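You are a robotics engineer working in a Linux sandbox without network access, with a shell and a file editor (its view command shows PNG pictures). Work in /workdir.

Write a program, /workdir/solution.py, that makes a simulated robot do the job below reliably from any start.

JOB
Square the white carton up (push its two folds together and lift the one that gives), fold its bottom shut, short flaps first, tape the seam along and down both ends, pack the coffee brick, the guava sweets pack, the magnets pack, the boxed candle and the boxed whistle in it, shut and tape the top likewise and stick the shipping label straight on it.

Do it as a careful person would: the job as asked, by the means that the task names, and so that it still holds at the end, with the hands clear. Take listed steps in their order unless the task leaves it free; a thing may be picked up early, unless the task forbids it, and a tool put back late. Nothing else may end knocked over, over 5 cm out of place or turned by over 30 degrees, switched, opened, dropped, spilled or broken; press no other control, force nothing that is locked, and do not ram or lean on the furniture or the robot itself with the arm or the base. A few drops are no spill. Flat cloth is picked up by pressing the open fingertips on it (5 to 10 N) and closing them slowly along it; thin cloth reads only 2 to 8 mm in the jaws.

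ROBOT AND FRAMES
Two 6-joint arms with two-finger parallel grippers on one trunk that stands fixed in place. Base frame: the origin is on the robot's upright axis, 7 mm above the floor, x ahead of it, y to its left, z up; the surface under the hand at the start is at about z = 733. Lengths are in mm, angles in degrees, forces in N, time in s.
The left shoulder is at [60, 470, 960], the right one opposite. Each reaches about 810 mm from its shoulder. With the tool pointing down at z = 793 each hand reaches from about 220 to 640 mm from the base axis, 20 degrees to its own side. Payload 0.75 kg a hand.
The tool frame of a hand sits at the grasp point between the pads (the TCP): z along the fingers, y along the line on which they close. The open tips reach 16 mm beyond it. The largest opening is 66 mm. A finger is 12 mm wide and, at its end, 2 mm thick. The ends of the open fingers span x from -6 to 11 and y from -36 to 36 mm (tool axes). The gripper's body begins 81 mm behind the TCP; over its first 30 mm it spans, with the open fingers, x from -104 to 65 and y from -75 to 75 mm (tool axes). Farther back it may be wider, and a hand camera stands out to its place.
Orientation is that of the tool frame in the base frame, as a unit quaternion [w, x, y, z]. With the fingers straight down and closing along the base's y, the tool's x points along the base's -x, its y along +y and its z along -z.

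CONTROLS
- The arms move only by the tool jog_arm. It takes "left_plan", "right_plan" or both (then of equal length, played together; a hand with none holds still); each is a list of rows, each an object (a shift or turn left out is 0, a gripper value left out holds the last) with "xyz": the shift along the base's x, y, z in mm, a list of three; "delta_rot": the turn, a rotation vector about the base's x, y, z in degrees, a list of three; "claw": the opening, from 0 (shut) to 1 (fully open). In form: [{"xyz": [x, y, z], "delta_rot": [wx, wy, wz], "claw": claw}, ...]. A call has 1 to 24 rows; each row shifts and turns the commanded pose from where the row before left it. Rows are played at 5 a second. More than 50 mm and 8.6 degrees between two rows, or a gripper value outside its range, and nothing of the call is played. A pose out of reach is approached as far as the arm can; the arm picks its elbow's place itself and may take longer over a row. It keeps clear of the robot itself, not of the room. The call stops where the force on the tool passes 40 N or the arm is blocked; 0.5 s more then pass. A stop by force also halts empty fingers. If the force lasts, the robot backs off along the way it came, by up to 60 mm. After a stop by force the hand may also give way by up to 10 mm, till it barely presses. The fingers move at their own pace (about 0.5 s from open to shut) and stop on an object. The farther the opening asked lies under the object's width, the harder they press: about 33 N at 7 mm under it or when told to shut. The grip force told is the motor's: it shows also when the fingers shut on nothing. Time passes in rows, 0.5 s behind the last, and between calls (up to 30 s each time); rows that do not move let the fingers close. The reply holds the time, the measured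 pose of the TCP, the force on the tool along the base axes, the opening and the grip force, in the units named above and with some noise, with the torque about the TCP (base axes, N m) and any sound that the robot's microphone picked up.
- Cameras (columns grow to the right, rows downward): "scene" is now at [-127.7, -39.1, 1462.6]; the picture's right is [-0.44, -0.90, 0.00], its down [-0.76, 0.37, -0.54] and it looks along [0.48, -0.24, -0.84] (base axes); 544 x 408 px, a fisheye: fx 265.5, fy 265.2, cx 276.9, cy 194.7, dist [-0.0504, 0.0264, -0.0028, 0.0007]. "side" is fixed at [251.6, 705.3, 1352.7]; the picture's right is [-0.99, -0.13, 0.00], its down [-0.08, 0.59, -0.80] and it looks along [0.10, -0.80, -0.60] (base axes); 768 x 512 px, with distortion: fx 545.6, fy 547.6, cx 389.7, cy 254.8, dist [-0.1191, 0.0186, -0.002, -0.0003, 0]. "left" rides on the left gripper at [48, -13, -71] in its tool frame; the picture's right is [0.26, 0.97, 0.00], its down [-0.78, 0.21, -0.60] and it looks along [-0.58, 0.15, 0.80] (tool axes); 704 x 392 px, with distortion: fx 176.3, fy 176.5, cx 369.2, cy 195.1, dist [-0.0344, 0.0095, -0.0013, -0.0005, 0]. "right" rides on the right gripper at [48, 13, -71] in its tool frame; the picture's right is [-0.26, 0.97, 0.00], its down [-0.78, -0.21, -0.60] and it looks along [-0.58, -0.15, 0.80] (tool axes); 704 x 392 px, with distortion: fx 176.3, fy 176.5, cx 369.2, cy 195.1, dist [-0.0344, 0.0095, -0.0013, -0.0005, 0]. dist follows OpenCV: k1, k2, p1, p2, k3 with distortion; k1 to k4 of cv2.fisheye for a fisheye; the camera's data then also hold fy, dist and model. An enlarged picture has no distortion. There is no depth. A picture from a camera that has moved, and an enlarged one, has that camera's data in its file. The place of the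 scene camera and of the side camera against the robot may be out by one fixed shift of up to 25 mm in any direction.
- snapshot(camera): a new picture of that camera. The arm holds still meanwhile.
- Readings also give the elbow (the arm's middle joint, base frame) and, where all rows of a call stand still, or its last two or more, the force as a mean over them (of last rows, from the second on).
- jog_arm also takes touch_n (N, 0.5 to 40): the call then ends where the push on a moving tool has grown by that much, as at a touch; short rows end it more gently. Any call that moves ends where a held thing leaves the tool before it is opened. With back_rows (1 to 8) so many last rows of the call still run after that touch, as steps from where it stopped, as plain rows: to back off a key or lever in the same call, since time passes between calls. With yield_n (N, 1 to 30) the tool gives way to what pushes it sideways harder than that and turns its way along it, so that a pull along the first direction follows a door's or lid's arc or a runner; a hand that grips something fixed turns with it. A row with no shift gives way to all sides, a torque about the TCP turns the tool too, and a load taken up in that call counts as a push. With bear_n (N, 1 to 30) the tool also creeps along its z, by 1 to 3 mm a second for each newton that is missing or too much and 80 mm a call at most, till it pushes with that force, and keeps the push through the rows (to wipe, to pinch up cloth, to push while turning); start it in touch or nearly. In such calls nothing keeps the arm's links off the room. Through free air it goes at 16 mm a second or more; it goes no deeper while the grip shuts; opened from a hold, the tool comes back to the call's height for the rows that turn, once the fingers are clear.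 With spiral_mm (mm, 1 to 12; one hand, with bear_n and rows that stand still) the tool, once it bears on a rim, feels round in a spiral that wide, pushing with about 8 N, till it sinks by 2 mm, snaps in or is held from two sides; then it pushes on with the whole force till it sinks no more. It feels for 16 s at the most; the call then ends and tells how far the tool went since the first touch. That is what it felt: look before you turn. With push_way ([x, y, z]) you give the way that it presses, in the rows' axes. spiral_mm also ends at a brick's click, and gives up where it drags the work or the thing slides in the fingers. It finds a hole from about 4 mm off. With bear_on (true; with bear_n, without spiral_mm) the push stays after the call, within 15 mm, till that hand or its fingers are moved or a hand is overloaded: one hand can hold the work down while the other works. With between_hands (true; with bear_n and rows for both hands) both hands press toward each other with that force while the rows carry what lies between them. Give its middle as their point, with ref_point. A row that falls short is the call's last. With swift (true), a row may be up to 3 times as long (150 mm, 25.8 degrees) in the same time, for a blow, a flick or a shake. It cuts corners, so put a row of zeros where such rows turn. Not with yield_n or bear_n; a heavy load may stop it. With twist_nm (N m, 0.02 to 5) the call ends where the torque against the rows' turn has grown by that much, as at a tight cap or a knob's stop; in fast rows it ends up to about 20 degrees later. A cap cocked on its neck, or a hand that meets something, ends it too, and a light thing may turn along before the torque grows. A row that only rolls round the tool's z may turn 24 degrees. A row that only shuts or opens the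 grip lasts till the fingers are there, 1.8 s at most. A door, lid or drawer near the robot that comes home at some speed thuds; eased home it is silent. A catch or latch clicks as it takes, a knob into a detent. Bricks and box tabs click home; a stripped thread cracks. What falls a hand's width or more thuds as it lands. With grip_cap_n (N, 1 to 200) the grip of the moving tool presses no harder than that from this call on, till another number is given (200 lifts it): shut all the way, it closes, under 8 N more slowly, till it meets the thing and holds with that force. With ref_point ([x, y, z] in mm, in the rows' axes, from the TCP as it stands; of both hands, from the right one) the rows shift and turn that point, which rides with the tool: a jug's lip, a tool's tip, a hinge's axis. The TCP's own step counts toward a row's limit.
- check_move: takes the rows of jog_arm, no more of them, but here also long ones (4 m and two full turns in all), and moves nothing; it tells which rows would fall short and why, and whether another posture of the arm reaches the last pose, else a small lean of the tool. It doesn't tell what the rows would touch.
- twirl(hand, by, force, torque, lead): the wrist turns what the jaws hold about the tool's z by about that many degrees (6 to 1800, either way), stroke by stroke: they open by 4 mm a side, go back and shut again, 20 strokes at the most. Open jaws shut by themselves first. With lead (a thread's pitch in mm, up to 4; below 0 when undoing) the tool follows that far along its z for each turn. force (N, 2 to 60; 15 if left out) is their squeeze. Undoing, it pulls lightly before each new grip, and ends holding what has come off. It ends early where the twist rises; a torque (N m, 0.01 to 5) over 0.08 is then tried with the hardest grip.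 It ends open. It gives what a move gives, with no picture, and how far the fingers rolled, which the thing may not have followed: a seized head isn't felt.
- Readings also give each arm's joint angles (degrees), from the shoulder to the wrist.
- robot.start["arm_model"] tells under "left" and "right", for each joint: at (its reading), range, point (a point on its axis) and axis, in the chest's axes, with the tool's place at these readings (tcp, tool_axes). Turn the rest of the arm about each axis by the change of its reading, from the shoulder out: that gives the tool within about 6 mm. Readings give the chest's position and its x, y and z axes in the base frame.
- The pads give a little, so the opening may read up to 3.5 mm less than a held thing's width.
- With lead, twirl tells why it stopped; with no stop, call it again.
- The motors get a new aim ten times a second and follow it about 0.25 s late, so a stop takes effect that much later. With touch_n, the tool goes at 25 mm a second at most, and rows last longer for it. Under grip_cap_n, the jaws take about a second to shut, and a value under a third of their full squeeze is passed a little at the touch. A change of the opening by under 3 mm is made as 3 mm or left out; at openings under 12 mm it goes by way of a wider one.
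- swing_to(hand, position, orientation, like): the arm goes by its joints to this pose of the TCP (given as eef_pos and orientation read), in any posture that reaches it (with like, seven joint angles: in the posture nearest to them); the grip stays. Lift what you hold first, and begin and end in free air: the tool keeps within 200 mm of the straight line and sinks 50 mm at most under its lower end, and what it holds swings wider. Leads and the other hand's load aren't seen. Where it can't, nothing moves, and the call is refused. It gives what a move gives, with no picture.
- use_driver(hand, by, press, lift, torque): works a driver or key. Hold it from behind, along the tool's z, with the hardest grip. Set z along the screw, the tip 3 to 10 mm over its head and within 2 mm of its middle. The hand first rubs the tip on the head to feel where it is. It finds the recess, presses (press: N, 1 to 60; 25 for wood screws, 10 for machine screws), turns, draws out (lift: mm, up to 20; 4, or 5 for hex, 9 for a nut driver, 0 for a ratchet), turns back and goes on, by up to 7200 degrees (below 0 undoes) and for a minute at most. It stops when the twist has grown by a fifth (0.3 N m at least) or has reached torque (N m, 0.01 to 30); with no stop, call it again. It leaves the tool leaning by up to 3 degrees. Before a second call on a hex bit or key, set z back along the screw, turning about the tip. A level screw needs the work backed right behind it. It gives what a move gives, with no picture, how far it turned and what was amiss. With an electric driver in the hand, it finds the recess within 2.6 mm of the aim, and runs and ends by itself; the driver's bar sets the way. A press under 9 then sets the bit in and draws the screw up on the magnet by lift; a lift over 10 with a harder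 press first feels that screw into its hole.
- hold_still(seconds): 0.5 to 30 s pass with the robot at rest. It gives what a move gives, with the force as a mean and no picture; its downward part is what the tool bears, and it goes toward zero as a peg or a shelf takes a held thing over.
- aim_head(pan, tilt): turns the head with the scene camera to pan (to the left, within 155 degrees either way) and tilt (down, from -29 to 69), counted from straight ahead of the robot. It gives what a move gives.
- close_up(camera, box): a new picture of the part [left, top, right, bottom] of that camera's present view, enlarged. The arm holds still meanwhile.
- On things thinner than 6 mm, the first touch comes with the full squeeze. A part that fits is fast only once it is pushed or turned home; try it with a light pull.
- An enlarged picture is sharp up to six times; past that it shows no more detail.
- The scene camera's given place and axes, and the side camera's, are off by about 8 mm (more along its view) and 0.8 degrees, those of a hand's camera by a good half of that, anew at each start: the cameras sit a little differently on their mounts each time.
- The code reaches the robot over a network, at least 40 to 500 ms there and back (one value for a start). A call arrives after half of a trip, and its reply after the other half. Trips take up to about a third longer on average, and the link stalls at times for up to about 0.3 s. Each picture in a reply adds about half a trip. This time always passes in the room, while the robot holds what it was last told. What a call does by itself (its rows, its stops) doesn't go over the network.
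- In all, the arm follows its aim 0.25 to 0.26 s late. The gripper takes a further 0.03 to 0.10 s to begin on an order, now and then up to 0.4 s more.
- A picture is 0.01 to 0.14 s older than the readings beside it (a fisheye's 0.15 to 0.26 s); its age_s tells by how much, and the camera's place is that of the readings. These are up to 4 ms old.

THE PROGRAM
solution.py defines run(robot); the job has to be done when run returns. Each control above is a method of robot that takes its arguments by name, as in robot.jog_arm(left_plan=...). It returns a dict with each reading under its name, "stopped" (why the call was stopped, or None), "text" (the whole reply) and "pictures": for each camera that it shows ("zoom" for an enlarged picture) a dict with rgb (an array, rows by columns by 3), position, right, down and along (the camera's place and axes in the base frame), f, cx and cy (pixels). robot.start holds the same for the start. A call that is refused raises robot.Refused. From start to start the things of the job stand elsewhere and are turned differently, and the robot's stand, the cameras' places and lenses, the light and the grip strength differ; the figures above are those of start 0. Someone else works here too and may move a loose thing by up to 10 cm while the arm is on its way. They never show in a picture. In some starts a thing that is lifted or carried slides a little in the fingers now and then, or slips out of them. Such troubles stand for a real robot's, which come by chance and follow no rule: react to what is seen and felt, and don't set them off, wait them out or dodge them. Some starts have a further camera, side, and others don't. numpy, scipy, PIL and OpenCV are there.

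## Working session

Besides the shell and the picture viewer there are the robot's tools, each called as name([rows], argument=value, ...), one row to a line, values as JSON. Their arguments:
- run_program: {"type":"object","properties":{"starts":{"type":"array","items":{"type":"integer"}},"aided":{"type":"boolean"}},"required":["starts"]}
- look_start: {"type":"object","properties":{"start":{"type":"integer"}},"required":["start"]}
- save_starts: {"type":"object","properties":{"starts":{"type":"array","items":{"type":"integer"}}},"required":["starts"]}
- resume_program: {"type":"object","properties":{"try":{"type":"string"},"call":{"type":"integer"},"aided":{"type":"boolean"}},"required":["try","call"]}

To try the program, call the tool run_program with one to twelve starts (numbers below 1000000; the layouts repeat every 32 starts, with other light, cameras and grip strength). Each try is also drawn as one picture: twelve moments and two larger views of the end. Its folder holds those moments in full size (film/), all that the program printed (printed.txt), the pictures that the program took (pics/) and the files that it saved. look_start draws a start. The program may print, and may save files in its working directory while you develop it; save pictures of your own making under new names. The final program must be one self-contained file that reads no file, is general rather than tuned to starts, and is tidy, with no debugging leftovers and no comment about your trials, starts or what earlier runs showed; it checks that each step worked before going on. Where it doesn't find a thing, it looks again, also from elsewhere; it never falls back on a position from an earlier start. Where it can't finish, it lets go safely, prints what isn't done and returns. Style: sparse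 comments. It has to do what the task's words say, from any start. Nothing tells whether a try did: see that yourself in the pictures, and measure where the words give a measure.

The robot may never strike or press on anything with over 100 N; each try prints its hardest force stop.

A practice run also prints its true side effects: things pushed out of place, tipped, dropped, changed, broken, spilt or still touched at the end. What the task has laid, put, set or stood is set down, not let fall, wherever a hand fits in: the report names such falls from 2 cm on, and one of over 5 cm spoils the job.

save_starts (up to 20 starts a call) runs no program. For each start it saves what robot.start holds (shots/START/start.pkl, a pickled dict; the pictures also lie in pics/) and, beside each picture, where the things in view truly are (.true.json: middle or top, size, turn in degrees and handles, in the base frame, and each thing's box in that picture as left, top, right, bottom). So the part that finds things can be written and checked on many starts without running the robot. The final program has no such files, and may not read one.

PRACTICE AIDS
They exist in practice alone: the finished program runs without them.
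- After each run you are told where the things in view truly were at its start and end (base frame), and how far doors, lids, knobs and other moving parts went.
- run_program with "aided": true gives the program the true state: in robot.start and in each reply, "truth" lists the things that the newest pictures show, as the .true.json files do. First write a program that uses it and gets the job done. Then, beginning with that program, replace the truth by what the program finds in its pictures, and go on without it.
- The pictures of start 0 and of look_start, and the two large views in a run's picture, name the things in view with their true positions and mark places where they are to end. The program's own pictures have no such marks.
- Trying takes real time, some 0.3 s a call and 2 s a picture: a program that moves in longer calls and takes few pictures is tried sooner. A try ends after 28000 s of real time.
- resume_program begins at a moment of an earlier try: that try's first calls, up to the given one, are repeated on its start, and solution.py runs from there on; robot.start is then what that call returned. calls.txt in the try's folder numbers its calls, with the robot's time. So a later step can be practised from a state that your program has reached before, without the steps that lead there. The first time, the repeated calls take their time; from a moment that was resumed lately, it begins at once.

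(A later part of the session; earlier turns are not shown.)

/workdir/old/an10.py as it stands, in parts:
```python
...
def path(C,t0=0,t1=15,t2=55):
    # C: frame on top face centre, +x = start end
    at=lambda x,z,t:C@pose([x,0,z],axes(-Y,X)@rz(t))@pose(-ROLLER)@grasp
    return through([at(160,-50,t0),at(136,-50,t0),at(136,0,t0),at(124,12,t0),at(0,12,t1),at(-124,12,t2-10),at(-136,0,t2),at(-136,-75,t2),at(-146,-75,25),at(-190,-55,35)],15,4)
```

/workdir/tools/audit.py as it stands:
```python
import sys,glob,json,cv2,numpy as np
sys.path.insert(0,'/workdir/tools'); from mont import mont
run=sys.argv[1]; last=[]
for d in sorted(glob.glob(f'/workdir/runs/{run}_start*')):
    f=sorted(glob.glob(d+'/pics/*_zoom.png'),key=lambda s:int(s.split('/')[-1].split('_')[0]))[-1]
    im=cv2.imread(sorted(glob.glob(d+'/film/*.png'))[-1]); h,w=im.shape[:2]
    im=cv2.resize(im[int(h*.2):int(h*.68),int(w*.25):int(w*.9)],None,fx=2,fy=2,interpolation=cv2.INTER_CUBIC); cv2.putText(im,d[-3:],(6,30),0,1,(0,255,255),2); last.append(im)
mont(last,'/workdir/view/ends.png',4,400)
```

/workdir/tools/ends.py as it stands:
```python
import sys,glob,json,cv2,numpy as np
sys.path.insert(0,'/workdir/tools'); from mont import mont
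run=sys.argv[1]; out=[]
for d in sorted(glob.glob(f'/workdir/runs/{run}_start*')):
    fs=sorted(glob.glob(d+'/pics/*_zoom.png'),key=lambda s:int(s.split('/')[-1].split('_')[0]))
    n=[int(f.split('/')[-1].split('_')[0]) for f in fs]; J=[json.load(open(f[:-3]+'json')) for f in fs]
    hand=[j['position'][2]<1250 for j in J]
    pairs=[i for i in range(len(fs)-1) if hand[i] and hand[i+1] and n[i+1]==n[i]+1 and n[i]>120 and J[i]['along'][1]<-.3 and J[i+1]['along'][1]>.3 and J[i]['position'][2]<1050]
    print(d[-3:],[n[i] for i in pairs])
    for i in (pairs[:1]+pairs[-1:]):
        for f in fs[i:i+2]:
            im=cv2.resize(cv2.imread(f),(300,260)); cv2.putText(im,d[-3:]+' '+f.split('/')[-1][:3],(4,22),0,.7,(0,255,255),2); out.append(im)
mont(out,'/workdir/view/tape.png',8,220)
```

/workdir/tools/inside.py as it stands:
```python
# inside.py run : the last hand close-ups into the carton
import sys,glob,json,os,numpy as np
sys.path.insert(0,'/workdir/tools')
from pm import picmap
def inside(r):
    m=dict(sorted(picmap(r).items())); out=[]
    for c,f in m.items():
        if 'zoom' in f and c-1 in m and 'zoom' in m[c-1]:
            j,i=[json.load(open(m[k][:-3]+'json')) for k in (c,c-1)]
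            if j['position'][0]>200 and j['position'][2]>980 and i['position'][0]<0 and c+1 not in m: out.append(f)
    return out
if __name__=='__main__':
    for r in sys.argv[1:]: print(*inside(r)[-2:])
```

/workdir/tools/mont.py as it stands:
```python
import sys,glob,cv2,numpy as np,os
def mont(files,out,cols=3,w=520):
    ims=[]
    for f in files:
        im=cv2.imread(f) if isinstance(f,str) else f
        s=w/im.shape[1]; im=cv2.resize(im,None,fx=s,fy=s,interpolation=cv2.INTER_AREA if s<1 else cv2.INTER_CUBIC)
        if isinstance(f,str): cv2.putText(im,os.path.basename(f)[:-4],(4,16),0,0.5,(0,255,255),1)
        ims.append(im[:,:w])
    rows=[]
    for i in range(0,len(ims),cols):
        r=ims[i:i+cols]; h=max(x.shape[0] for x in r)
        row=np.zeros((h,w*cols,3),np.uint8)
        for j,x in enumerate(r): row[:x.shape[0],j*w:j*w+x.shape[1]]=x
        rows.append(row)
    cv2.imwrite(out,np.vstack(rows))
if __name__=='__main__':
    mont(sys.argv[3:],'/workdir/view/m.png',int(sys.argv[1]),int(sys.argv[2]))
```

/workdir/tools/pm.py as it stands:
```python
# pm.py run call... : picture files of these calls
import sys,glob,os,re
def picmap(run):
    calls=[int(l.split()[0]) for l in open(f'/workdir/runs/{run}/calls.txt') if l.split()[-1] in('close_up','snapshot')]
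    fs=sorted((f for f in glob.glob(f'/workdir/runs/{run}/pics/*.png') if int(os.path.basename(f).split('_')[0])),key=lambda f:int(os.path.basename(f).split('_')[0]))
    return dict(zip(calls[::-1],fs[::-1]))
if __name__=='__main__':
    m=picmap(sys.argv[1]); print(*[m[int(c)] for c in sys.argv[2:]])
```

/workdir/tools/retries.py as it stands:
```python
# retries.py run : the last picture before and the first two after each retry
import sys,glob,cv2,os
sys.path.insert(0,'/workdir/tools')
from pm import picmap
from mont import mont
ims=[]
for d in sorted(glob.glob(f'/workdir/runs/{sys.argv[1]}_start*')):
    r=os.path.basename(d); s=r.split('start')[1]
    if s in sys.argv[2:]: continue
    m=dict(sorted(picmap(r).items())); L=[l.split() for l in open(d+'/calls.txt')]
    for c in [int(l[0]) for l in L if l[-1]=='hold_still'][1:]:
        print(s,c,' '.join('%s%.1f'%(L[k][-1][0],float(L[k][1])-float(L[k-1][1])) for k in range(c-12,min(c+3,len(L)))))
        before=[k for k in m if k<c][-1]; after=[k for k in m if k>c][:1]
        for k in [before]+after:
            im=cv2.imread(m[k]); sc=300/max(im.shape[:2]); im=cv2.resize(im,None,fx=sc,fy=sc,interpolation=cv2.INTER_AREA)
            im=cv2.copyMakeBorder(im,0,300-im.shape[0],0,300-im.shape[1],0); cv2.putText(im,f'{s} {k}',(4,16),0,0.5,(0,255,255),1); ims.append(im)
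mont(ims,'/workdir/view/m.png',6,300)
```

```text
truly, at the end (base frame, mm): white carton middle [450.0, -50.0, 802.0], turned -72.0 degrees; coffee brick middle [383.0, -14.0, 774.0], turned -70.0 degrees; white carton inside top [368.0, -78.0, 757.0], turned -72.0 degrees; guava sweets pack middle [419.0, -118.0, 771.0], turned -72.0 degrees; magnets pack middle [383.0, -15.0, 804.0], turned 108.0 degrees; boxed candle middle [316.0, -38.0, 775.0], turned -71.0 degrees; boxed whistle middle [348.0, -130.0, 773.0], turned 116.0 degrees; shipping label middle [333.0, -96.0, 854.0], turned 18.0 degrees; red tape gun middle [418.0, -480.0, 778.0], turned 14.0 degrees; white carton right top flap middle [392.0, -156.0, 849.0], turned to 89.9 degrees (shut 90.0, open 0.0); white carton right wall middle [407.0, -196.0, 802.0], turned to 87.7 degrees (shut 90.0, open 0.0)
truly, parts that move: white carton back bottom flap turns from 90 (shut) to 0 (open) degrees: 0 at the start, -1.4 to 90.3 on the way, 90 at the end; white carton back wall turns from 90 (shut) to 0 (open) degrees: 178 at the start, 82.8 to 178 on the way, 92.3 at the end; white carton front bottom flap turns from 90 (shut) to 0 (open) degrees: 0 at the start, -2.4 to 90.3 on the way, 90 at the end; white carton left bottom flap turns from 90 (shut) to 0 (open) degrees: 0 at the start, 0 to 93.8 on the way, 89.7 at the end; white carton back top flap turns from 90 (shut) to 0 (open) degrees: 0 at the start, -0.8 to 90.3 on the way, 90.2 at the end; white carton left wall turns from 90 (shut) to 0 (open) degrees: 2 at the start, 2 to 97.2 on the way, 87.7 at the end; white carton front top flap turns from 90 (shut) to 0 (open) degrees: 0 at the start, -2.8 to 90.3 on the way, 90.1 at the end; white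 carton left top flap turns from 90 (shut) to 0 (open) degrees: 0 at the start, 0 to 94.3 on the way, 89.9 at the end

start 300: the program ran to its end; ended at 1363 s after 723 calls; force stops 0; side effects: none; picture: runs/148_start300/film.png
truly, at the start (base frame, mm): white carton middle [340.0, -211.0, 750.0], turned -110.0 degrees; coffee brick middle [266.0, 66.0, 767.0], turned -103.0 degrees; white carton inside top [298.0, -196.0, 837.0], turned -110.0 degrees; guava sweets pack middle [370.0, 64.0, 764.0], turned 152.0 degrees; magnets pack middle [504.0, 181.0, 761.0], turned -166.0 degrees; boxed candle middle [518.0, 39.0, 768.0], turned 136.0 degrees; boxed whistle middle [536.0, -272.0, 766.0], turned -9.0 degrees; shipping label middle [441.0, -425.0, 824.0], turned -114.0 degrees; label feeder middle [465.0, -435.0, 786.0], turned -114.0 degrees; white carton back top flap middle [371.0, -403.0, 760.0], turned to 0.0 degrees (shut 90.0, open 0.0); white carton back wall middle [282.0, -371.0, 760.0], turned to 178.0 degrees (shut 90.0, open 0.0); white carton front top flap middle [429.0, -243.0, 750.0], turned to 0.0 degrees (shut 90.0, open 0.0); white carton left bottom flap middle [268.0, -147.0, 757.0], turned to 0.0 degrees (shut 90.0, open 0.0); red tape gun middle [301.0, -621.0, 778.0], turned 11.0 degrees; white carton left wall middle [352.0, -178.0, 757.0], turned to 2.0 degrees (shut 90.0, open 0.0); white carton left top flap middle [437.0, -209.0, 757.0], turned to 0.0 degrees (shut 90.0, open 0.0)
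truly, at the end (base frame, mm): white carton middle [451.0, -39.0, 801.0], turned -68.0 degrees; coffee brick middle [382.0, -11.0, 774.0], turned 113.0 degrees; white carton inside top [370.0, -72.0, 756.0], turned -68.0 degrees; guava sweets pack middle [424.0, -114.0, 771.0], turned 111.0 degrees; magnets pack middle [386.0, -10.0, 804.0], turned -68.0 degrees; boxed candle middle [317.0, -38.0, 775.0], turned 111.0 degrees; boxed whistle middle [354.0, -126.0, 773.0], turned 118.0 degrees; shipping label middle [334.0, -91.0, 853.0], turned 23.0 degrees; red tape gun middle [305.0, -618.0, 778.0], turned 10.0 degrees; label feeder middle [464.0, -436.0, 786.0], turned -113.0 degrees; white carton right top flap middle [400.0, -149.0, 848.0], turned to 90.0 degrees (shut 90.0, open 0.0); white carton right wall middle [418.0, -188.0, 801.0], turned to 87.7 degrees (shut 90.0, open 0.0)
truly, parts that move: white carton back top flap turns from 90 (shut) to 0 (open) degrees: 0 at the start, -0.2 to 90.3 on the way, 90.2 at the end; white carton back wall turns from 90 (shut) to 0 (open) degrees: 178 at the start, 81.4 to 178 on the way, 92.3 at the end; white carton front top flap turns from 90 (shut) to 0 (open) degrees: 0 at the start, -1.2 to 90.3 on the way, 90.2 at the end; white carton left bottom flap turns from 90 (shut) to 0 (open) degrees: 0 at the start, 0 to 92.9 on the way, 89.7 at the end; white carton left wall turns from 90 (shut) to 0 (open) degrees: 2 at the start, 2 to 98.6 on the way, 87.7 at the end; white carton left top flap turns from 90 (shut) to 0 (open) degrees: 0 at the start, 0 to 94.1 on the way, 90 at the end; white carton back bottom flap turns from 90 (shut) to 0 (open) degrees: 0 at the start, -1.5 to 90.3 on the way, 90 at the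 end; white carton front bottom flap turns from 90 (shut) to 0 (open) degrees: 0 at the start, -2.3 to 90.3 on the way, 90 at the end

start 301: the program ran to its end; ended at 1385 s after 667 calls; force stops 0; side effects: none; picture: runs/148_start301/film.png
truly, at the start (base frame, mm): white carton middle [338.0, 54.0, 734.0], turned -94.0 degrees; coffee brick middle [377.0, 244.0, 750.0], turned -154.0 degrees; white carton inside top [294.0, 57.0, 820.0], turned -94.0 degrees; guava sweets pack middle [367.0, 372.0, 747.0], turned -53.0 degrees; magnets pack middle [590.0, 253.0, 744.0], turned -165.0 degrees; boxed candle middle [551.0, 155.0, 751.0], turned 152.0 degrees; boxed whistle middle [566.0, 63.0, 749.0], turned -109.0 degrees; shipping label middle [537.0, -185.0, 807.0], turned -94.0 degrees; white carton back wall middle [327.0, -115.0, 743.0], turned to 178.0 degrees (shut 90.0, open 0.0); white carton back top flap middle [420.0, -122.0, 743.0], turned to 0.0 degrees (shut 90.0, open 0.0); white carton left wall middle [341.0, 89.0, 741.0], turned to 2.0 degrees (shut 90.0, open 0.0); white carton front top flap middle [432.0, 48.0, 734.0], turned to 0.0 degrees (shut 90.0, open 0.0); white carton left top flap middle [431.0, 83.0, 741.0], turned to 0.0 degrees (shut 90.0, open 0.0); white carton back bottom flap middle [233.0, -109.0, 743.0], turned to 0.0 degrees (shut 90.0, open 0.0); white carton front bottom flap middle [245.0, 61.0, 734.0], turned to 0.0 degrees (shut 90.0, open 0.0); white carton left bottom flap middle [251.0, 95.0, 741.0], turned to 0.0 degrees (shut 90.0, open 0.0)
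truly, at the end (base frame, mm): white carton middle [433.0, 45.0, 784.0], turned -70.0 degrees; coffee brick middle [368.0, 80.0, 757.0], turned 111.0 degrees; white carton inside top [352.0, 15.0, 740.0], turned -70.0 degrees; guava sweets pack middle [407.0, -24.0, 754.0], turned -71.0 degrees; magnets pack middle [367.0, 77.0, 787.0], turned -69.0 degrees; boxed candle middle [300.0, 54.0, 758.0], turned -71.0 degrees; boxed whistle middle [336.0, -38.0, 756.0], turned -68.0 degrees; shipping label middle [318.0, -3.0, 837.0], turned 20.0 degrees; red tape gun middle [351.0, -389.0, 761.0], turned 8.0 degrees
truly, parts that move: white carton back wall turns from 90 (shut) to 0 (open) degrees: 178 at the start, 83.6 to 178 on the way, 91.7 at the end; white carton back top flap turns from 90 (shut) to 0 (open) degrees: 0 at the start, 0 to 90.3 on the way, 90.2 at the end; white carton left wall turns from 90 (shut) to 0 (open) degrees: 2 at the start, 2 to 96.4 on the way, 88.3 at the end; white carton front top flap turns from 90 (shut) to 0 (open) degrees: 0 at the start, -1.4 to 90.3 on the way, 90.2 at the end; white carton left top flap turns from 90 (shut) to 0 (open) degrees: 0 at the start, 0 to 95.4 on the way, 89.9 at the end; white carton back bottom flap turns from 90 (shut) to 0 (open) degrees: 0 at the start, -1 to 90.3 on the way, 90 at the end; white carton front bottom flap turns from 90 (shut) to 0 (open) degrees: 0 at the start, -2 to 90.3 on the way, 90 at the end; white carton left bottom flap turns from 90 (shut) to 0 (open) degrees: 0 at the start, 0 to 92.7 on the way, 89.7 at the end

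start 302: the program ran to its end; ended at 1523 s after 734 calls; force stops 0; side effects: none; picture: runs/148_start302/film.png
truly, at the start (base frame, mm): white carton middle [355.0, -77.0, 732.0], turned -71.0 degrees; coffee brick middle [288.0, 119.0, 748.0], turned -52.0 degrees; white carton inside top [312.0, -91.0, 819.0], turned -71.0 degrees; guava sweets pack middle [642.0, 125.0, 745.0], turned -77.0 degrees; magnets pack middle [502.0, 127.0, 742.0], turned -2.0 degrees; boxed candle middle [611.0, -129.0, 749.0], turned 23.0 degrees; boxed whistle middle [548.0, 39.0, 747.0], turned -99.0 degrees; shipping label middle [739.0, -249.0, 806.0], turned -99.0 degrees; white carton back wall middle [409.0, -238.0, 742.0], turned to 178.0 degrees (shut 90.0, open 0.0); white carton back bottom flap middle [320.0, -268.0, 742.0], turned to 0.0 degrees (shut 90.0, open 0.0); white carton back top flap middle [498.0, -208.0, 742.0], turned to 0.0 degrees (shut 90.0, open 0.0); white carton front bottom flap middle [266.0, -107.0, 732.0], turned to 0.0 degrees (shut 90.0, open 0.0); white carton left wall middle [343.0, -44.0, 739.0], turned to 2.0 degrees (shut 90.0, open 0.0); white carton front top flap middle [444.0, -47.0, 732.0], turned to 0.0 degrees (shut 90.0, open 0.0); white carton left bottom flap middle [258.0, -72.0, 739.0], turned to 0.0 degrees (shut 90.0, open 0.0); white carton left top flap middle [429.0, -15.0, 739.0], turned to 0.0 degrees (shut 90.0, open 0.0)
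truly, at the end (base frame, mm): white carton middle [473.0, -54.0, 783.0], turned -74.0 degrees; coffee brick middle [407.0, -11.0, 756.0], turned 106.0 degrees; white carton inside top [389.0, -78.0, 738.0], turned -74.0 degrees; guava sweets pack middle [438.0, -123.0, 753.0], turned 109.0 degrees; magnets pack middle [401.0, -18.0, 786.0], turned 105.0 degrees; boxed candle middle [338.0, -36.0, 757.0], turned 105.0 degrees; boxed whistle middle [357.0, -122.0, 754.0], turned -70.0 degrees; shipping label middle [355.0, -94.0, 835.0], turned 16.0 degrees; red tape gun middle [560.0, -522.0, 759.0], turned 22.0 degrees; white carton right top flap middle [411.0, -157.0, 830.0], turned to 90.0 degrees (shut 90.0, open 0.0)
truly, parts that move: white carton back wall turns from 90 (shut) to 0 (open) degrees: 178 at the start, 83.6 to 178 on the way, 92.3 at the end; white carton back bottom flap turns from 90 (shut) to 0 (open) degrees: 0 at the start, -1.1 to 90.3 on the way, 90 at the end; white carton back top flap turns from 90 (shut) to 0 (open) degrees: 0 at the start, -0.4 to 90.3 on the way, 90.2 at the end; white carton front bottom flap turns from 90 (shut) to 0 (open) degrees: 0 at the start, -1.9 to 90.3 on the way, 90 at the end; white carton left wall turns from 90 (shut) to 0 (open) degrees: 2 at the start, 2 to 96.4 on the way, 87.7 at the end; white carton front top flap turns from 90 (shut) to 0 (open) degrees: 0 at the start, -3 to 90.3 on the way, 90.1 at the end; white carton left bottom flap turns from 90 (shut) to 0 (open) degrees: 0 at the start, 0 to 93.7 on the way, 89.7 at the end; white carton left top flap turns from 90 (shut) to 0 (open) degrees: 0 at the start, 0 to 90.7 on the way, 90 at the end

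start 303: the program ran to its end; ended at 1346 s after 669 calls; force stops 0; side effects: none; picture: runs/148_start303/film.png
truly, at the start (base frame, mm): white carton middle [365.0, -4.0, 734.0], turned -88.0 degrees; coffee brick middle [278.0, 235.0, 751.0], turned -88.0 degrees; white carton inside top [320.0, -6.0, 821.0], turned -88.0 degrees; guava sweets pack middle [497.0, 278.0, 748.0], turned -152.0 degrees; magnets pack middle [368.0, 197.0, 745.0], turned 140.0 degrees; boxed candle middle [555.0, 166.0, 752.0], turned -136.0 degrees; boxed whistle middle [571.0, -3.0, 750.0], turned 55.0 degrees; shipping label middle [630.0, -228.0, 808.0], turned -113.0 degrees; white carton back wall middle [372.0, -174.0, 744.0], turned to 178.0 degrees (shut 90.0, open 0.0); white carton left wall middle [363.0, 31.0, 741.0], turned to 2.0 degrees (shut 90.0, open 0.0); white carton front bottom flap middle [271.0, -8.0, 734.0], turned to 0.0 degrees (shut 90.0, open 0.0); white carton back bottom flap middle [278.0, -178.0, 744.0], turned to 0.0 degrees (shut 90.0, open 0.0); white carton left bottom flap middle [273.0, 27.0, 741.0], turned to 0.0 degrees (shut 90.0, open 0.0); white carton front top flap middle [458.0, 0.0, 734.0], turned to 0.0 degrees (shut 90.0, open 0.0); white carton back top flap middle [466.0, -170.0, 744.0], turned to 0.0 degrees (shut 90.0, open 0.0); white carton left top flap middle [453.0, 35.0, 741.0], turned to 0.0 degrees (shut 90.0, open 0.0)
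truly, at the end (base frame, mm): white carton middle [447.0, 40.0, 785.0], turned -73.0 degrees; coffee brick middle [383.0, 75.0, 758.0], turned 109.0 degrees; white carton inside top [364.0, 15.0, 740.0], turned -73.0 degrees; guava sweets pack middle [414.0, -30.0, 755.0], turned -73.0 degrees; magnets pack middle [385.0, 74.0, 788.0], turned 108.0 degrees; boxed candle middle [315.0, 53.0, 759.0], turned -73.0 degrees; boxed whistle middle [344.0, -37.0, 757.0], turned -65.0 degrees; shipping label middle [328.0, -2.0, 837.0], turned 17.0 degrees; red tape gun middle [525.0, -462.0, 762.0], turned 18.0 degrees
truly, parts that move: white carton back wall turns from 90 (shut) to 0 (open) degrees: 178 at the start, 84.1 to 178 on the way, 92.3 at the end; white carton left wall turns from 90 (shut) to 0 (open) degrees: 2 at the start, 2 to 95.9 on the way, 87.7 at the end; white carton front bottom flap turns from 90 (shut) to 0 (open) degrees: 0 at the start, -2.3 to 90.3 on the way, 90 at the end; white carton back bottom flap turns from 90 (shut) to 0 (open) degrees: 0 at the start, -0.9 to 90.3 on the way, 90 at the end; white carton left bottom flap turns from 90 (shut) to 0 (open) degrees: 0 at the start, 0 to 94 on the way, 89.7 at the end; white carton front top flap turns from 90 (shut) to 0 (open) degrees: 0 at the start, -1.3 to 90.3 on the way, 90.2 at the end; white carton back top flap turns from 90 (shut) to 0 (open) degrees: 0 at the start, 0 to 90.3 on the way, 90.2 at the end; white carton left top flap turns from 90 (shut) to 0 (open) degrees: 0 at the start, 0 to 93.7 on the way, 90 at the end

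start 304: the program ran to its end; ended at 1289 s after 621 calls; force stops 0; side effects: boxed whistle was let fall 3 cm into its place; picture: runs/148_start304/film.png
truly, at the start (base frame, mm): white carton middle [356.0, 0.0, 751.0], turned -87.0 degrees; coffee brick middle [325.0, 248.0, 767.0], turned -72.0 degrees; white carton inside top [311.0, -2.0, 838.0], turned -87.0 degrees; guava sweets pack middle [450.0, 283.0, 764.0], turned 82.0 degrees; magnets pack middle [537.0, 198.0, 761.0], turned 13.0 degrees; boxed candle middle [595.0, 311.0, 768.0], turned 126.0 degrees; boxed whistle middle [626.0, 46.0, 766.0], turned -38.0 degrees; shipping label middle [585.0, -303.0, 824.0], turned -97.0 degrees; white carton back wall middle [363.0, -170.0, 761.0], turned to 178.0 degrees (shut 90.0, open 0.0); white carton left wall middle [354.0, 35.0, 758.0], turned to 2.0 degrees (shut 90.0, open 0.0); white carton back bottom flap middle [270.0, -174.0, 761.0], turned to 0.0 degrees (shut 90.0, open 0.0); white carton front bottom flap middle [262.0, -4.0, 751.0], turned to 0.0 degrees (shut 90.0, open 0.0); white carton left bottom flap middle [264.0, 31.0, 758.0], turned to 0.0 degrees (shut 90.0, open 0.0); white carton back top flap middle [457.0, -166.0, 761.0], turned to 0.0 degrees (shut 90.0, open 0.0); white carton front top flap middle [449.0, 4.0, 751.0], turned to 0.0 degrees (shut 90.0, open 0.0); white carton left top flap middle [444.0, 39.0, 758.0], turned to 0.0 degrees (shut 90.0, open 0.0)
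truly, at the end (base frame, mm): white carton middle [449.0, -47.0, 802.0], turned -70.0 degrees; coffee brick middle [386.0, -13.0, 774.0], turned 113.0 degrees; white carton inside top [367.0, -77.0, 757.0], turned -70.0 degrees; guava sweets pack middle [418.0, -119.0, 771.0], turned 108.0 degrees; magnets pack middle [386.0, -11.0, 804.0], turned -61.0 degrees; boxed candle middle [317.0, -40.0, 775.0], turned -74.0 degrees; boxed whistle middle [353.0, -142.0, 773.0], turned -73.0 degrees; shipping label middle [331.0, -94.0, 854.0], turned 20.0 degrees; red tape gun middle [474.0, -463.0, 778.0], turned 5.0 degrees; white carton right top flap middle [394.0, -154.0, 848.0], turned to 89.9 degrees (shut 90.0, open 0.0); white carton right wall middle [410.0, -194.0, 802.0], turned to 87.7 degrees (shut 90.0, open 0.0)
truly, parts that move: white carton back wall turns from 90 (shut) to 0 (open) degrees: 178 at the start, 84.2 to 178 on the way, 92.3 at the end; white carton left wall turns from 90 (shut) to 0 (open) degrees: 2 at the start, 2 to 95.9 on the way, 87.7 at the end; white carton back bottom flap turns from 90 (shut) to 0 (open) degrees: 0 at the start, -1.1 to 90.3 on the way, 90 at the end; white carton front bottom flap turns from 90 (shut) to 0 (open) degrees: 0 at the start, -2.2 to 90.3 on the way, 90 at the end; white carton left bottom flap turns from 90 (shut) to 0 (open) degrees: 0 at the start, 0 to 93.7 on the way, 89.7 at the end; white carton back top flap turns from 90 (shut) to 0 (open) degrees: 0 at the start, 0 to 90.3 on the way, 90.2 at the end; white carton front top flap turns from 90 (shut) to 0 (open) degrees: 0 at the start, -1.7 to 90.3 on the way, 90.2 at the end; white carton left top flap turns from 90 (shut) to 0 (open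) degrees: 0 at the start, -0.6 to 94.7 on the way, 89.9 at the end

start 305: the program ran to its end; ended at 1333 s after 618 calls; force stops 0; side effects: none; picture: runs/148_start305/film.png
truly, at the start (base frame, mm): white carton middle [360.0, 6.0, 734.0], turned -86.0 degrees; coffee brick middle [354.0, 302.0, 750.0], turned -94.0 degrees; white carton inside top [315.0, 3.0, 820.0], turned -86.0 degrees; guava sweets pack middle [429.0, 219.0, 747.0], turned -113.0 degrees; magnets pack middle [564.0, 157.0, 744.0], turned 87.0 degrees; boxed candle middle [565.0, 302.0, 751.0], turned -95.0 degrees; boxed whistle middle [592.0, 28.0, 749.0], turned 121.0 degrees; shipping label middle [558.0, -275.0, 807.0], turned -82.0 degrees; white carton back wall middle [370.0, -164.0, 743.0], turned to 178.0 degrees (shut 90.0, open 0.0); white carton back bottom flap middle [277.0, -170.0, 743.0], turned to 0.0 degrees (shut 90.0, open 0.0); white carton back top flap middle [464.0, -158.0, 743.0], turned to 0.0 degrees (shut 90.0, open 0.0); white carton front bottom flap middle [266.0, 0.0, 734.0], turned to 0.0 degrees (shut 90.0, open 0.0); white carton left wall middle [358.0, 41.0, 741.0], turned to 2.0 degrees (shut 90.0, open 0.0); white carton left bottom flap middle [268.0, 35.0, 741.0], turned to 0.0 degrees (shut 90.0, open 0.0); white carton front top flap middle [453.0, 11.0, 734.0], turned to 0.0 degrees (shut 90.0, open 0.0); white carton left top flap middle [447.0, 46.0, 741.0], turned to 0.0 degrees (shut 90.0, open 0.0)
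truly, at the end (base frame, mm): white carton middle [431.0, -50.0, 784.0], turned -72.0 degrees; coffee brick middle [362.0, -12.0, 757.0], turned 109.0 degrees; white carton inside top [349.0, -77.0, 740.0], turned -72.0 degrees; guava sweets pack middle [399.0, -125.0, 754.0], turned -73.0 degrees; magnets pack middle [366.0, -19.0, 787.0], turned -72.0 degrees; boxed candle middle [296.0, -40.0, 758.0], turned 109.0 degrees; shipping label middle [314.0, -94.0, 837.0], turned 18.0 degrees; red tape gun middle [370.0, -466.0, 761.0], turned 6.0 degrees; white carton right top flap middle [373.0, -155.0, 831.0], turned to 90.0 degrees (shut 90.0, open 0.0); white carton right wall middle [388.0, -196.0, 784.0], turned to 87.7 degrees (shut 90.0, open 0.0)
truly, parts that move: white carton back wall turns from 90 (shut) to 0 (open) degrees: 178 at the start, 83.7 to 178 on the way, 92.3 at the end; white carton back bottom flap turns from 90 (shut) to 0 (open) degrees: 0 at the start, -1.5 to 90.3 on the way, 90 at the end; white carton back top flap turns from 90 (shut) to 0 (open) degrees: 0 at the start, 0 to 90.3 on the way, 90.2 at the end; white carton front bottom flap turns from 90 (shut) to 0 (open) degrees: 0 at the start, -2.4 to 90.3 on the way, 90 at the end; white carton left wall turns from 90 (shut) to 0 (open) degrees: 2 at the start, 2 to 96.3 on the way, 87.8 at the end; white carton left bottom flap turns from 90 (shut) to 0 (open) degrees: 0 at the start, 0 to 95 on the way, 89.7 at the end; white carton front top flap turns from 90 (shut) to 0 (open) degrees: 0 at the start, -2.7 to 90.3 on the way, 90.2 at the end; white carton left top flap turns from 90 (shut) to 0 (open) degrees: 0 at the start, 0 to 95.6 on the way, 90 at the end

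start 306: the program ran to its end; ended at 1199 s after 592 calls; force stops 0; side effects: none; picture: runs/148_start306/film.png
truly, at the start (base frame, mm): white carton middle [383.0, 28.0, 744.0], turned -105.0 degrees; coffee brick middle [281.0, 229.0, 761.0], turned -75.0 degrees; white carton inside top [339.0, 40.0, 831.0], turned -105.0 degrees; guava sweets pack middle [390.0, 253.0, 758.0], turned -36.0 degrees; magnets pack middle [561.0, 366.0, 755.0], turned -166.0 degrees; boxed candle middle [491.0, 234.0, 762.0], turned 93.0 degrees; boxed whistle middle [606.0, 98.0, 760.0], turned -35.0 degrees; shipping label middle [595.0, -158.0, 818.0], turned -94.0 degrees; white carton back wall middle [339.0, -136.0, 754.0], turned to 178.0 degrees (shut 90.0, open 0.0); white carton left wall middle [392.0, 62.0, 751.0], turned to 2.0 degrees (shut 90.0, open 0.0); white carton back bottom flap middle [248.0, -112.0, 754.0], turned to 0.0 degrees (shut 90.0, open 0.0); white carton front bottom flap middle [292.0, 52.0, 744.0], turned to 0.0 degrees (shut 90.0, open 0.0); white carton left bottom flap middle [305.0, 85.0, 751.0], turned to 0.0 degrees (shut 90.0, open 0.0); white carton back top flap middle [429.0, -160.0, 754.0], turned to 0.0 degrees (shut 90.0, open 0.0); white carton right wall middle [330.0, -170.0, 747.0], turned to 2.0 degrees (shut 90.0, open 0.0); white carton front top flap middle [473.0, 4.0, 744.0], turned to 0.0 degrees (shut 90.0, open 0.0)
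truly, at the end (base frame, mm): white carton middle [444.0, 71.0, 795.0], turned -69.0 degrees; coffee brick middle [379.0, 107.0, 768.0], turned 114.0 degrees; white carton inside top [363.0, 40.0, 750.0], turned -69.0 degrees; guava sweets pack middle [415.0, 2.0, 765.0], turned 109.0 degrees; magnets pack middle [373.0, 99.0, 798.0], turned -70.0 degrees; boxed candle middle [313.0, 76.0, 769.0], turned -72.0 degrees; boxed whistle middle [344.0, -12.0, 767.0], turned -69.0 degrees; shipping label middle [328.0, 22.0, 847.0], turned 20.0 degrees; red tape gun middle [500.0, -440.0, 772.0], turned -4.0 degrees
truly, parts that move: white carton back wall turns from 90 (shut) to 0 (open) degrees: 178 at the start, 82.4 to 178 on the way, 92.3 at the end; white carton left wall turns from 90 (shut) to 0 (open) degrees: 2 at the start, 2 to 97.6 on the way, 87.7 at the end; white carton back bottom flap turns from 90 (shut) to 0 (open) degrees: 0 at the start, -1.5 to 90.3 on the way, 90 at the end; white carton front bottom flap turns from 90 (shut) to 0 (open) degrees: 0 at the start, -2.3 to 90.3 on the way, 90 at the end; white carton left bottom flap turns from 90 (shut) to 0 (open) degrees: 0 at the start, 0 to 95 on the way, 89.7 at the end; white carton back top flap turns from 90 (shut) to 0 (open) degrees: 0 at the start, -0.6 to 90.3 on the way, 90.2 at the end; white carton right wall turns from 90 (shut) to 0 (open) degrees: 2 at the start, 2 to 97.6 on the way, 87.7 at the end; white carton front top flap turns from 90 (shut) to 0 (open) degrees: 0 at the start, -1.9 to 90.3 on the way, 90.2 at the end

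start 307: the program ran to its end; ended at 1243 s after 595 calls; force stops 0; side effects: none; picture: runs/148_start307/film.png
truly, at the start (base frame, mm): white carton middle [434.0, 76.0, 738.0], turned -78.0 degrees; coffee brick middle [260.0, 247.0, 754.0], turned -95.0 degrees; white carton inside top [390.0, 67.0, 824.0], turned -78.0 degrees; guava sweets pack middle [376.0, 397.0, 751.0], turned 126.0 degrees; magnets pack middle [559.0, 414.0, 748.0], turned 133.0 degrees; boxed candle middle [474.0, 308.0, 755.0], turned 11.0 degrees; boxed whistle middle [365.0, 279.0, 753.0], turned -151.0 degrees; shipping label middle [674.0, -162.0, 811.0], turned -71.0 degrees; white carton front bottom flap middle [342.0, 56.0, 738.0], turned to 0.0 degrees (shut 90.0, open 0.0); white carton left bottom flap middle [338.0, 91.0, 745.0], turned to 0.0 degrees (shut 90.0, open 0.0); white carton back bottom flap middle [378.0, -110.0, 747.0], turned to 0.0 degrees (shut 90.0, open 0.0); white carton right bottom flap middle [389.0, -143.0, 741.0], turned to -0.0 degrees (shut 90.0, open 0.0); white carton left wall middle [426.0, 110.0, 745.0], turned to 2.0 degrees (shut 90.0, open 0.0); white carton back wall middle [470.0, -90.0, 747.0], turned to 178.0 degrees (shut 90.0, open 0.0); white carton right wall middle [477.0, -124.0, 741.0], turned to 2.0 degrees (shut 90.0, open 0.0); white carton left top flap middle [514.0, 129.0, 745.0], turned to 0.0 degrees (shut 90.0, open 0.0)
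truly, at the end (base frame, mm): white carton middle [425.0, 37.0, 788.0], turned -75.0 degrees; coffee brick middle [366.0, 78.0, 761.0], turned 109.0 degrees; white carton inside top [342.0, 15.0, 744.0], turned -75.0 degrees; magnets pack middle [366.0, 73.0, 791.0], turned 107.0 degrees; boxed candle middle [295.0, 55.0, 762.0], turned -75.0 degrees; shipping label middle [305.0, 0.0, 841.0], turned 15.0 degrees; red tape gun middle [434.0, -351.0, 765.0], turned 18.0 degrees
truly, parts that move: white carton front bottom flap turns from 90 (shut) to 0 (open) degrees: 0 at the start, -2.2 to 90.3 on the way, 90 at the end; white carton left bottom flap turns from 90 (shut) to 0 (open) degrees: 0 at the start, 0 to 94.9 on the way, 89.7 at the end; white carton back bottom flap turns from 90 (shut) to 0 (open) degrees: 0 at the start, -0.8 to 90.3 on the way, 90 at the end; white carton right bottom flap turns from 90 (shut) to 0 (open) degrees: -0 at the start, -0 to 125.5 on the way, 89.7 at the end; white carton left wall turns from 90 (shut) to 0 (open) degrees: 2 at the start, 2 to 96.8 on the way, 87.7 at the end; white carton back wall turns from 90 (shut) to 0 (open) degrees: 178 at the start, 83.2 to 178 on the way, 92.3 at the end; white carton right wall turns from 90 (shut) to 0 (open) degrees: 2 at the start, 2 to 96.8 on the way, 87.7 at the end; white carton left top flap turns from 90 (shut) to 0 (open) degrees: 0 at the start, -0.4 to 94.1 on the way, 90 at the end
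```

```bash
cd /workdir; python3 tools/audit.py 148; python3 tools/ends.py 148 | tr '\n' ' '; cat runs/148_start*/printed.txt; echo; python3 tools/retries.py 148 | awk '{printf "%s:%s(%s %s %s) ",$1,$2,$11,$12,$13}'; python3 -c "
import cv2
for n,s in (('m',.75),('tape',.8)):
    im=cv2.imread(f'view/{n}.png'); cv2.imwrite(f'view/{n}.png',cv2.resize(im,None,fx=s,fy=s,interpolation=cv2.INTER_AREA))"
```

```text
296 [648, 1036] 297 [383, 673] 298 [358, 662] 299 [395, 703] 300 [721] 301 [343, 664] 302 [375, 733] 303 [367, 665] 304 [625] 305 [288, 616] 306 [275, 586] 307 [279, 583] 
296:330(j5.1 j2.3 j1.9) 296:353(c0.4 c0.2 c0.3) 296:466(j5.3 j2.1 j1.1) 296:489(c0.4 c0.4 c0.2) 296:717(j1.1 c0.2 s0.3) 301:233(j2.7 c0.2 s0.3) 302:97(j1.1 c0.4 s0.4) 302:494(j2.0 c0.4 j3.2) 303:52(j1.7 c0.2 s0.2) 
```

View /workdir/view/ends.png

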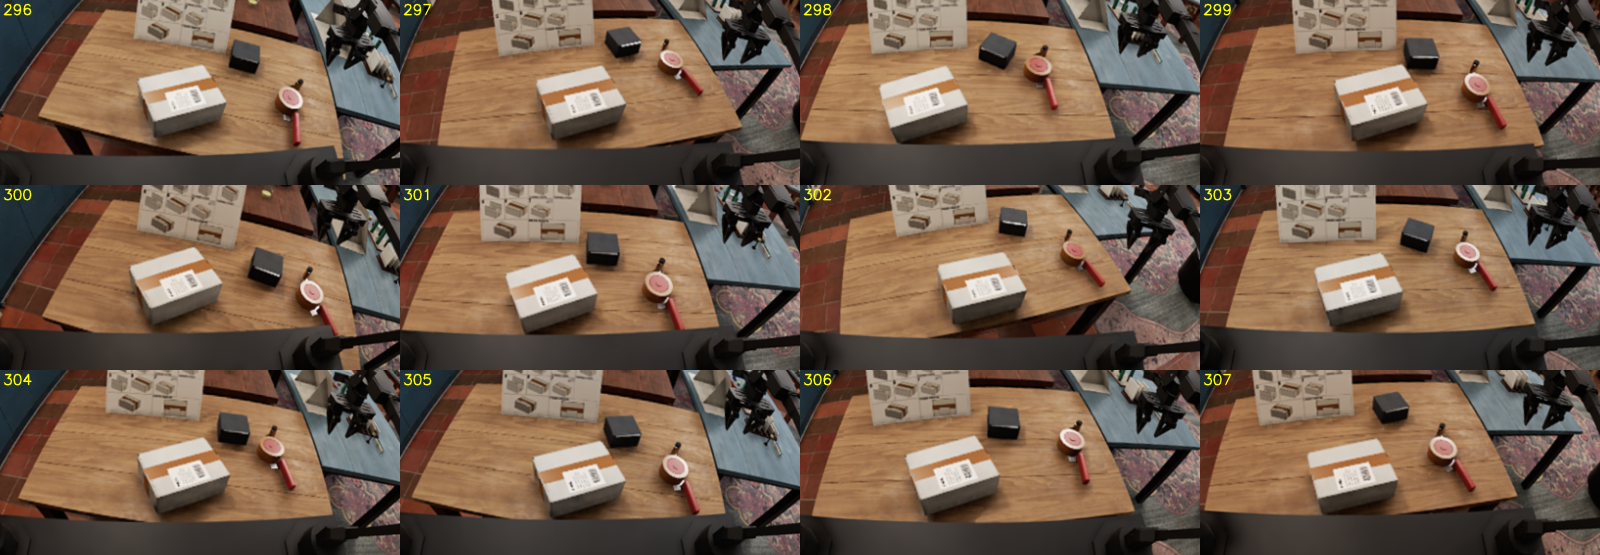

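View /workdir/view/tape.png

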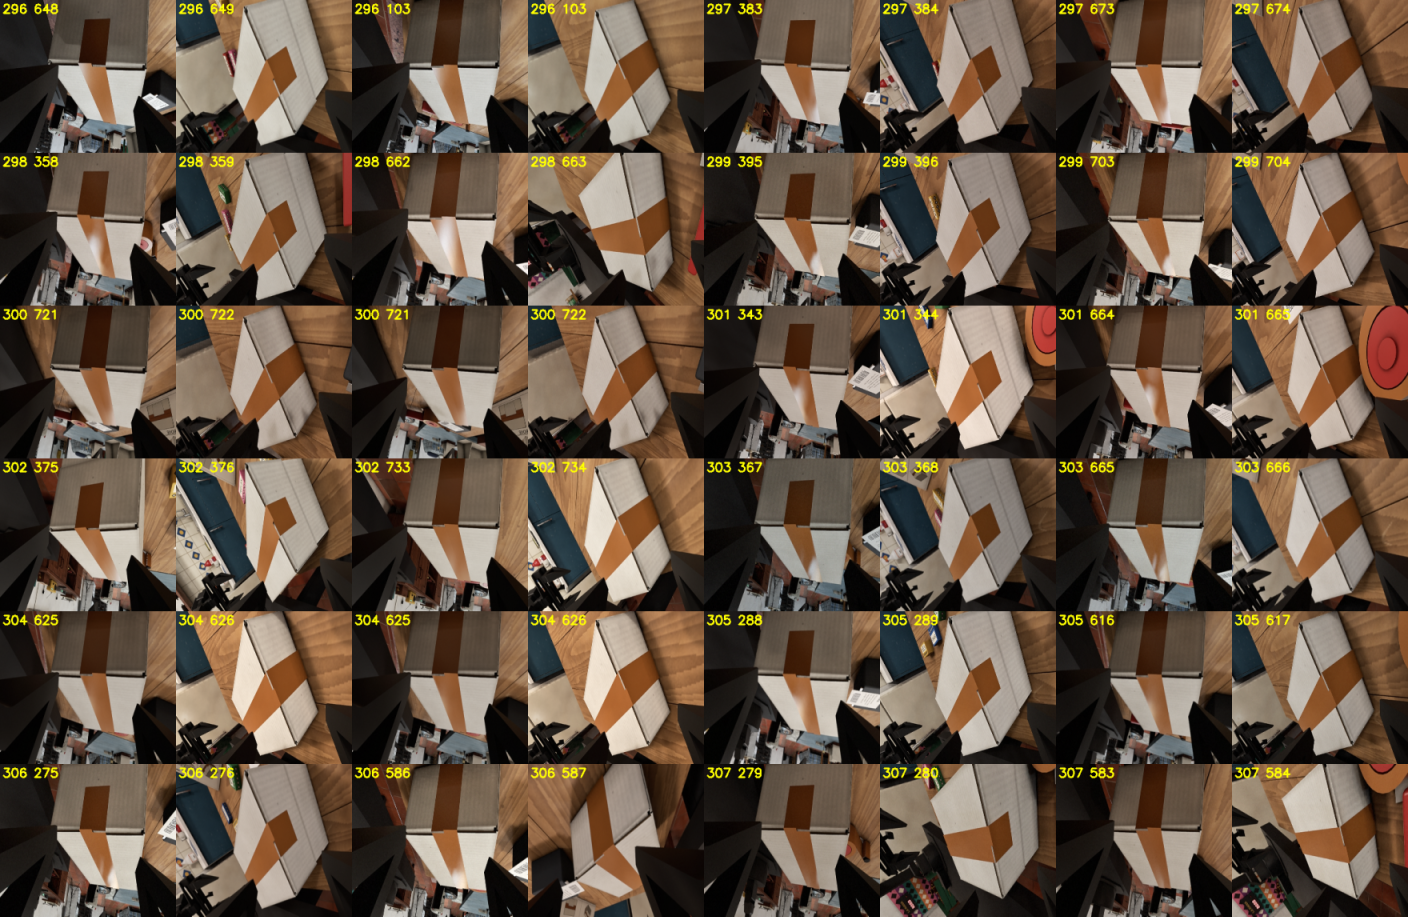

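View /workdir/view/m.png

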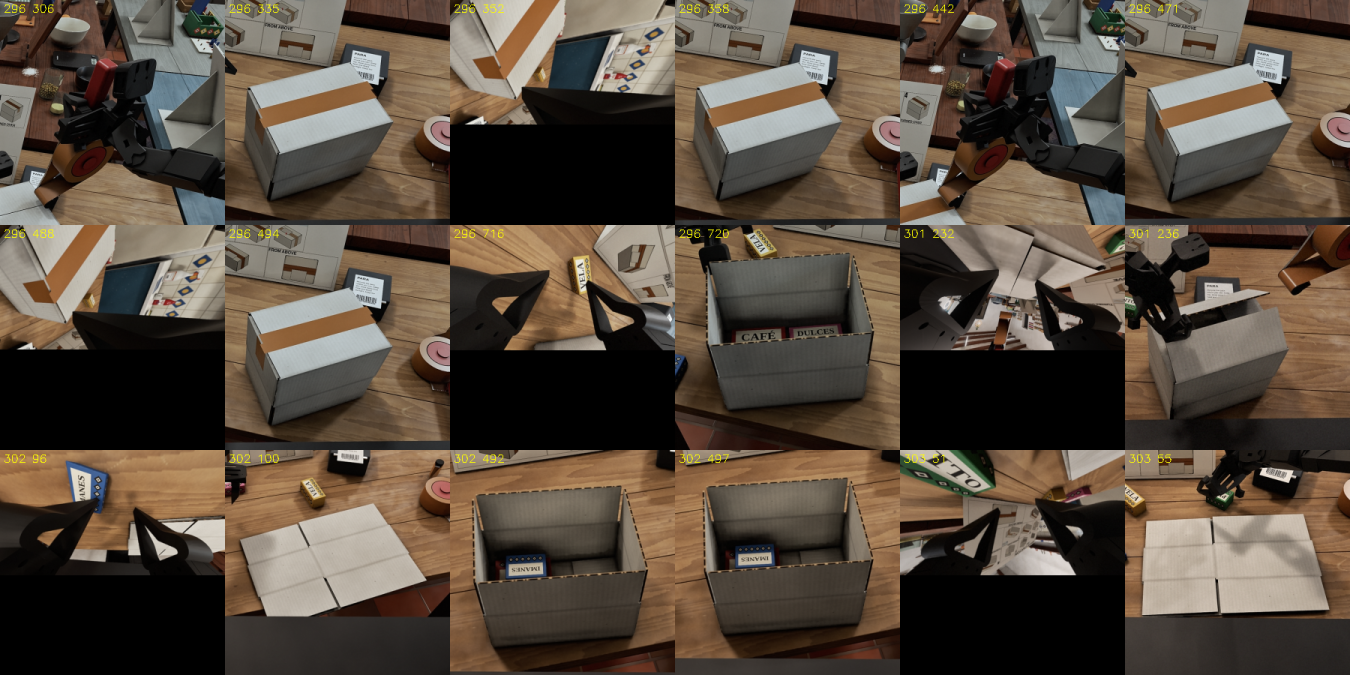

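```bash
cd /workdir && python3 - <<'E'
import sys,glob,os,cv2,json,numpy as np
sys.path.insert(0,'tools')
from inside import inside
from mont import mont
from pm import picmap
def tag(f,s):
    im=cv2.imread(f); sc=300/max(im.shape[:2]); im=cv2.resize(im,None,fx=sc,fy=sc,interpolation=cv2.INTER_AREA)
    im=cv2.copyMakeBorder(im,0,0,0,300-im.shape[1],0); cv2.putText(im,f'{s} {os.path.basename(f)[:3]}',(4,16),0,0.5,(0,255,255),1); return im
ims=[]
for s in (305,307,304):
    z=[f for f in inside(f'148_start{s}') if 290<int(os.path.basename(f).split('_')[0])<490][:5]
    ims+=[tag(f,s) for f in z]+[np.zeros((10,300,3),np.uint8)]*(5-len(z))
for s in (300,304):
    m=dict(sorted(picmap(f'148_start{s}').items()))
    runs=[c for c in m if c>120 and all(c+k in m and 'zoom' in m[c+k] for k in range(3))]
    print(s,runs); c=runs[0]
    while c+1 in m: c+=1
    ims+=[tag(m[k],s) for k in (c-2,c)]
mont(ims,'view/m.png',5,300)
E
cmp solution.py final_v8.py && cmp solution.py runs/148_start307/solution.py && echo same
```

```text
300 [254, 255, 357, 358, 558, 559, 560, 663, 664]
304 [143, 144, 245, 246, 250, 251, 480, 481, 569, 570]
same
```

View /workdir/view/m.png

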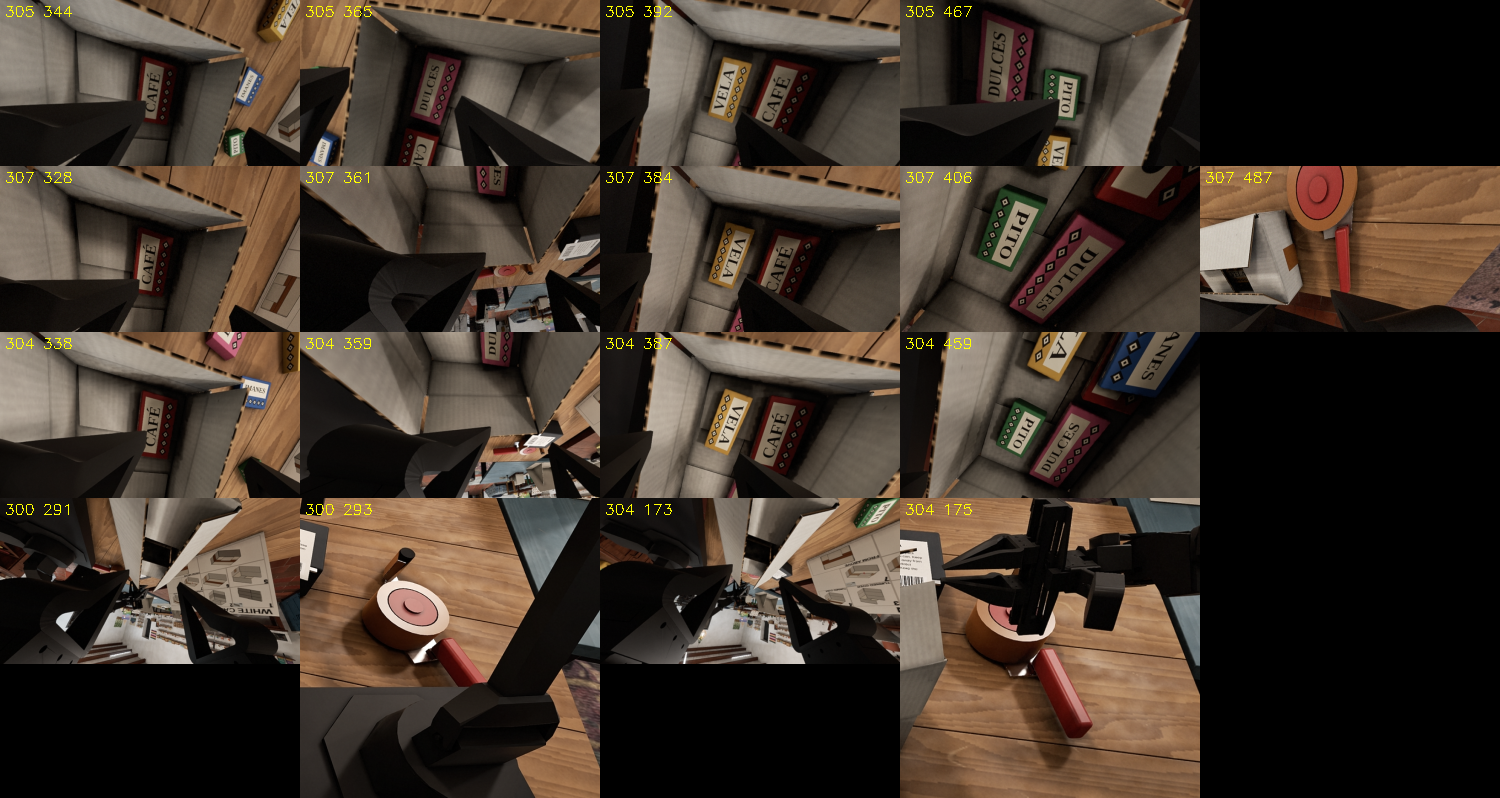

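```bash
cd /workdir && python3 tools/mont.py 4 300 $(python3 tools/pm.py 148_start300 357 358 359 360) $(python3 tools/pm.py 148_start304 250 251 252 253); grep -nE "truth|[^_a-z.]open\(|pickle|imwrite|trace_" solution.py; echo checked
```

```text
checked
```

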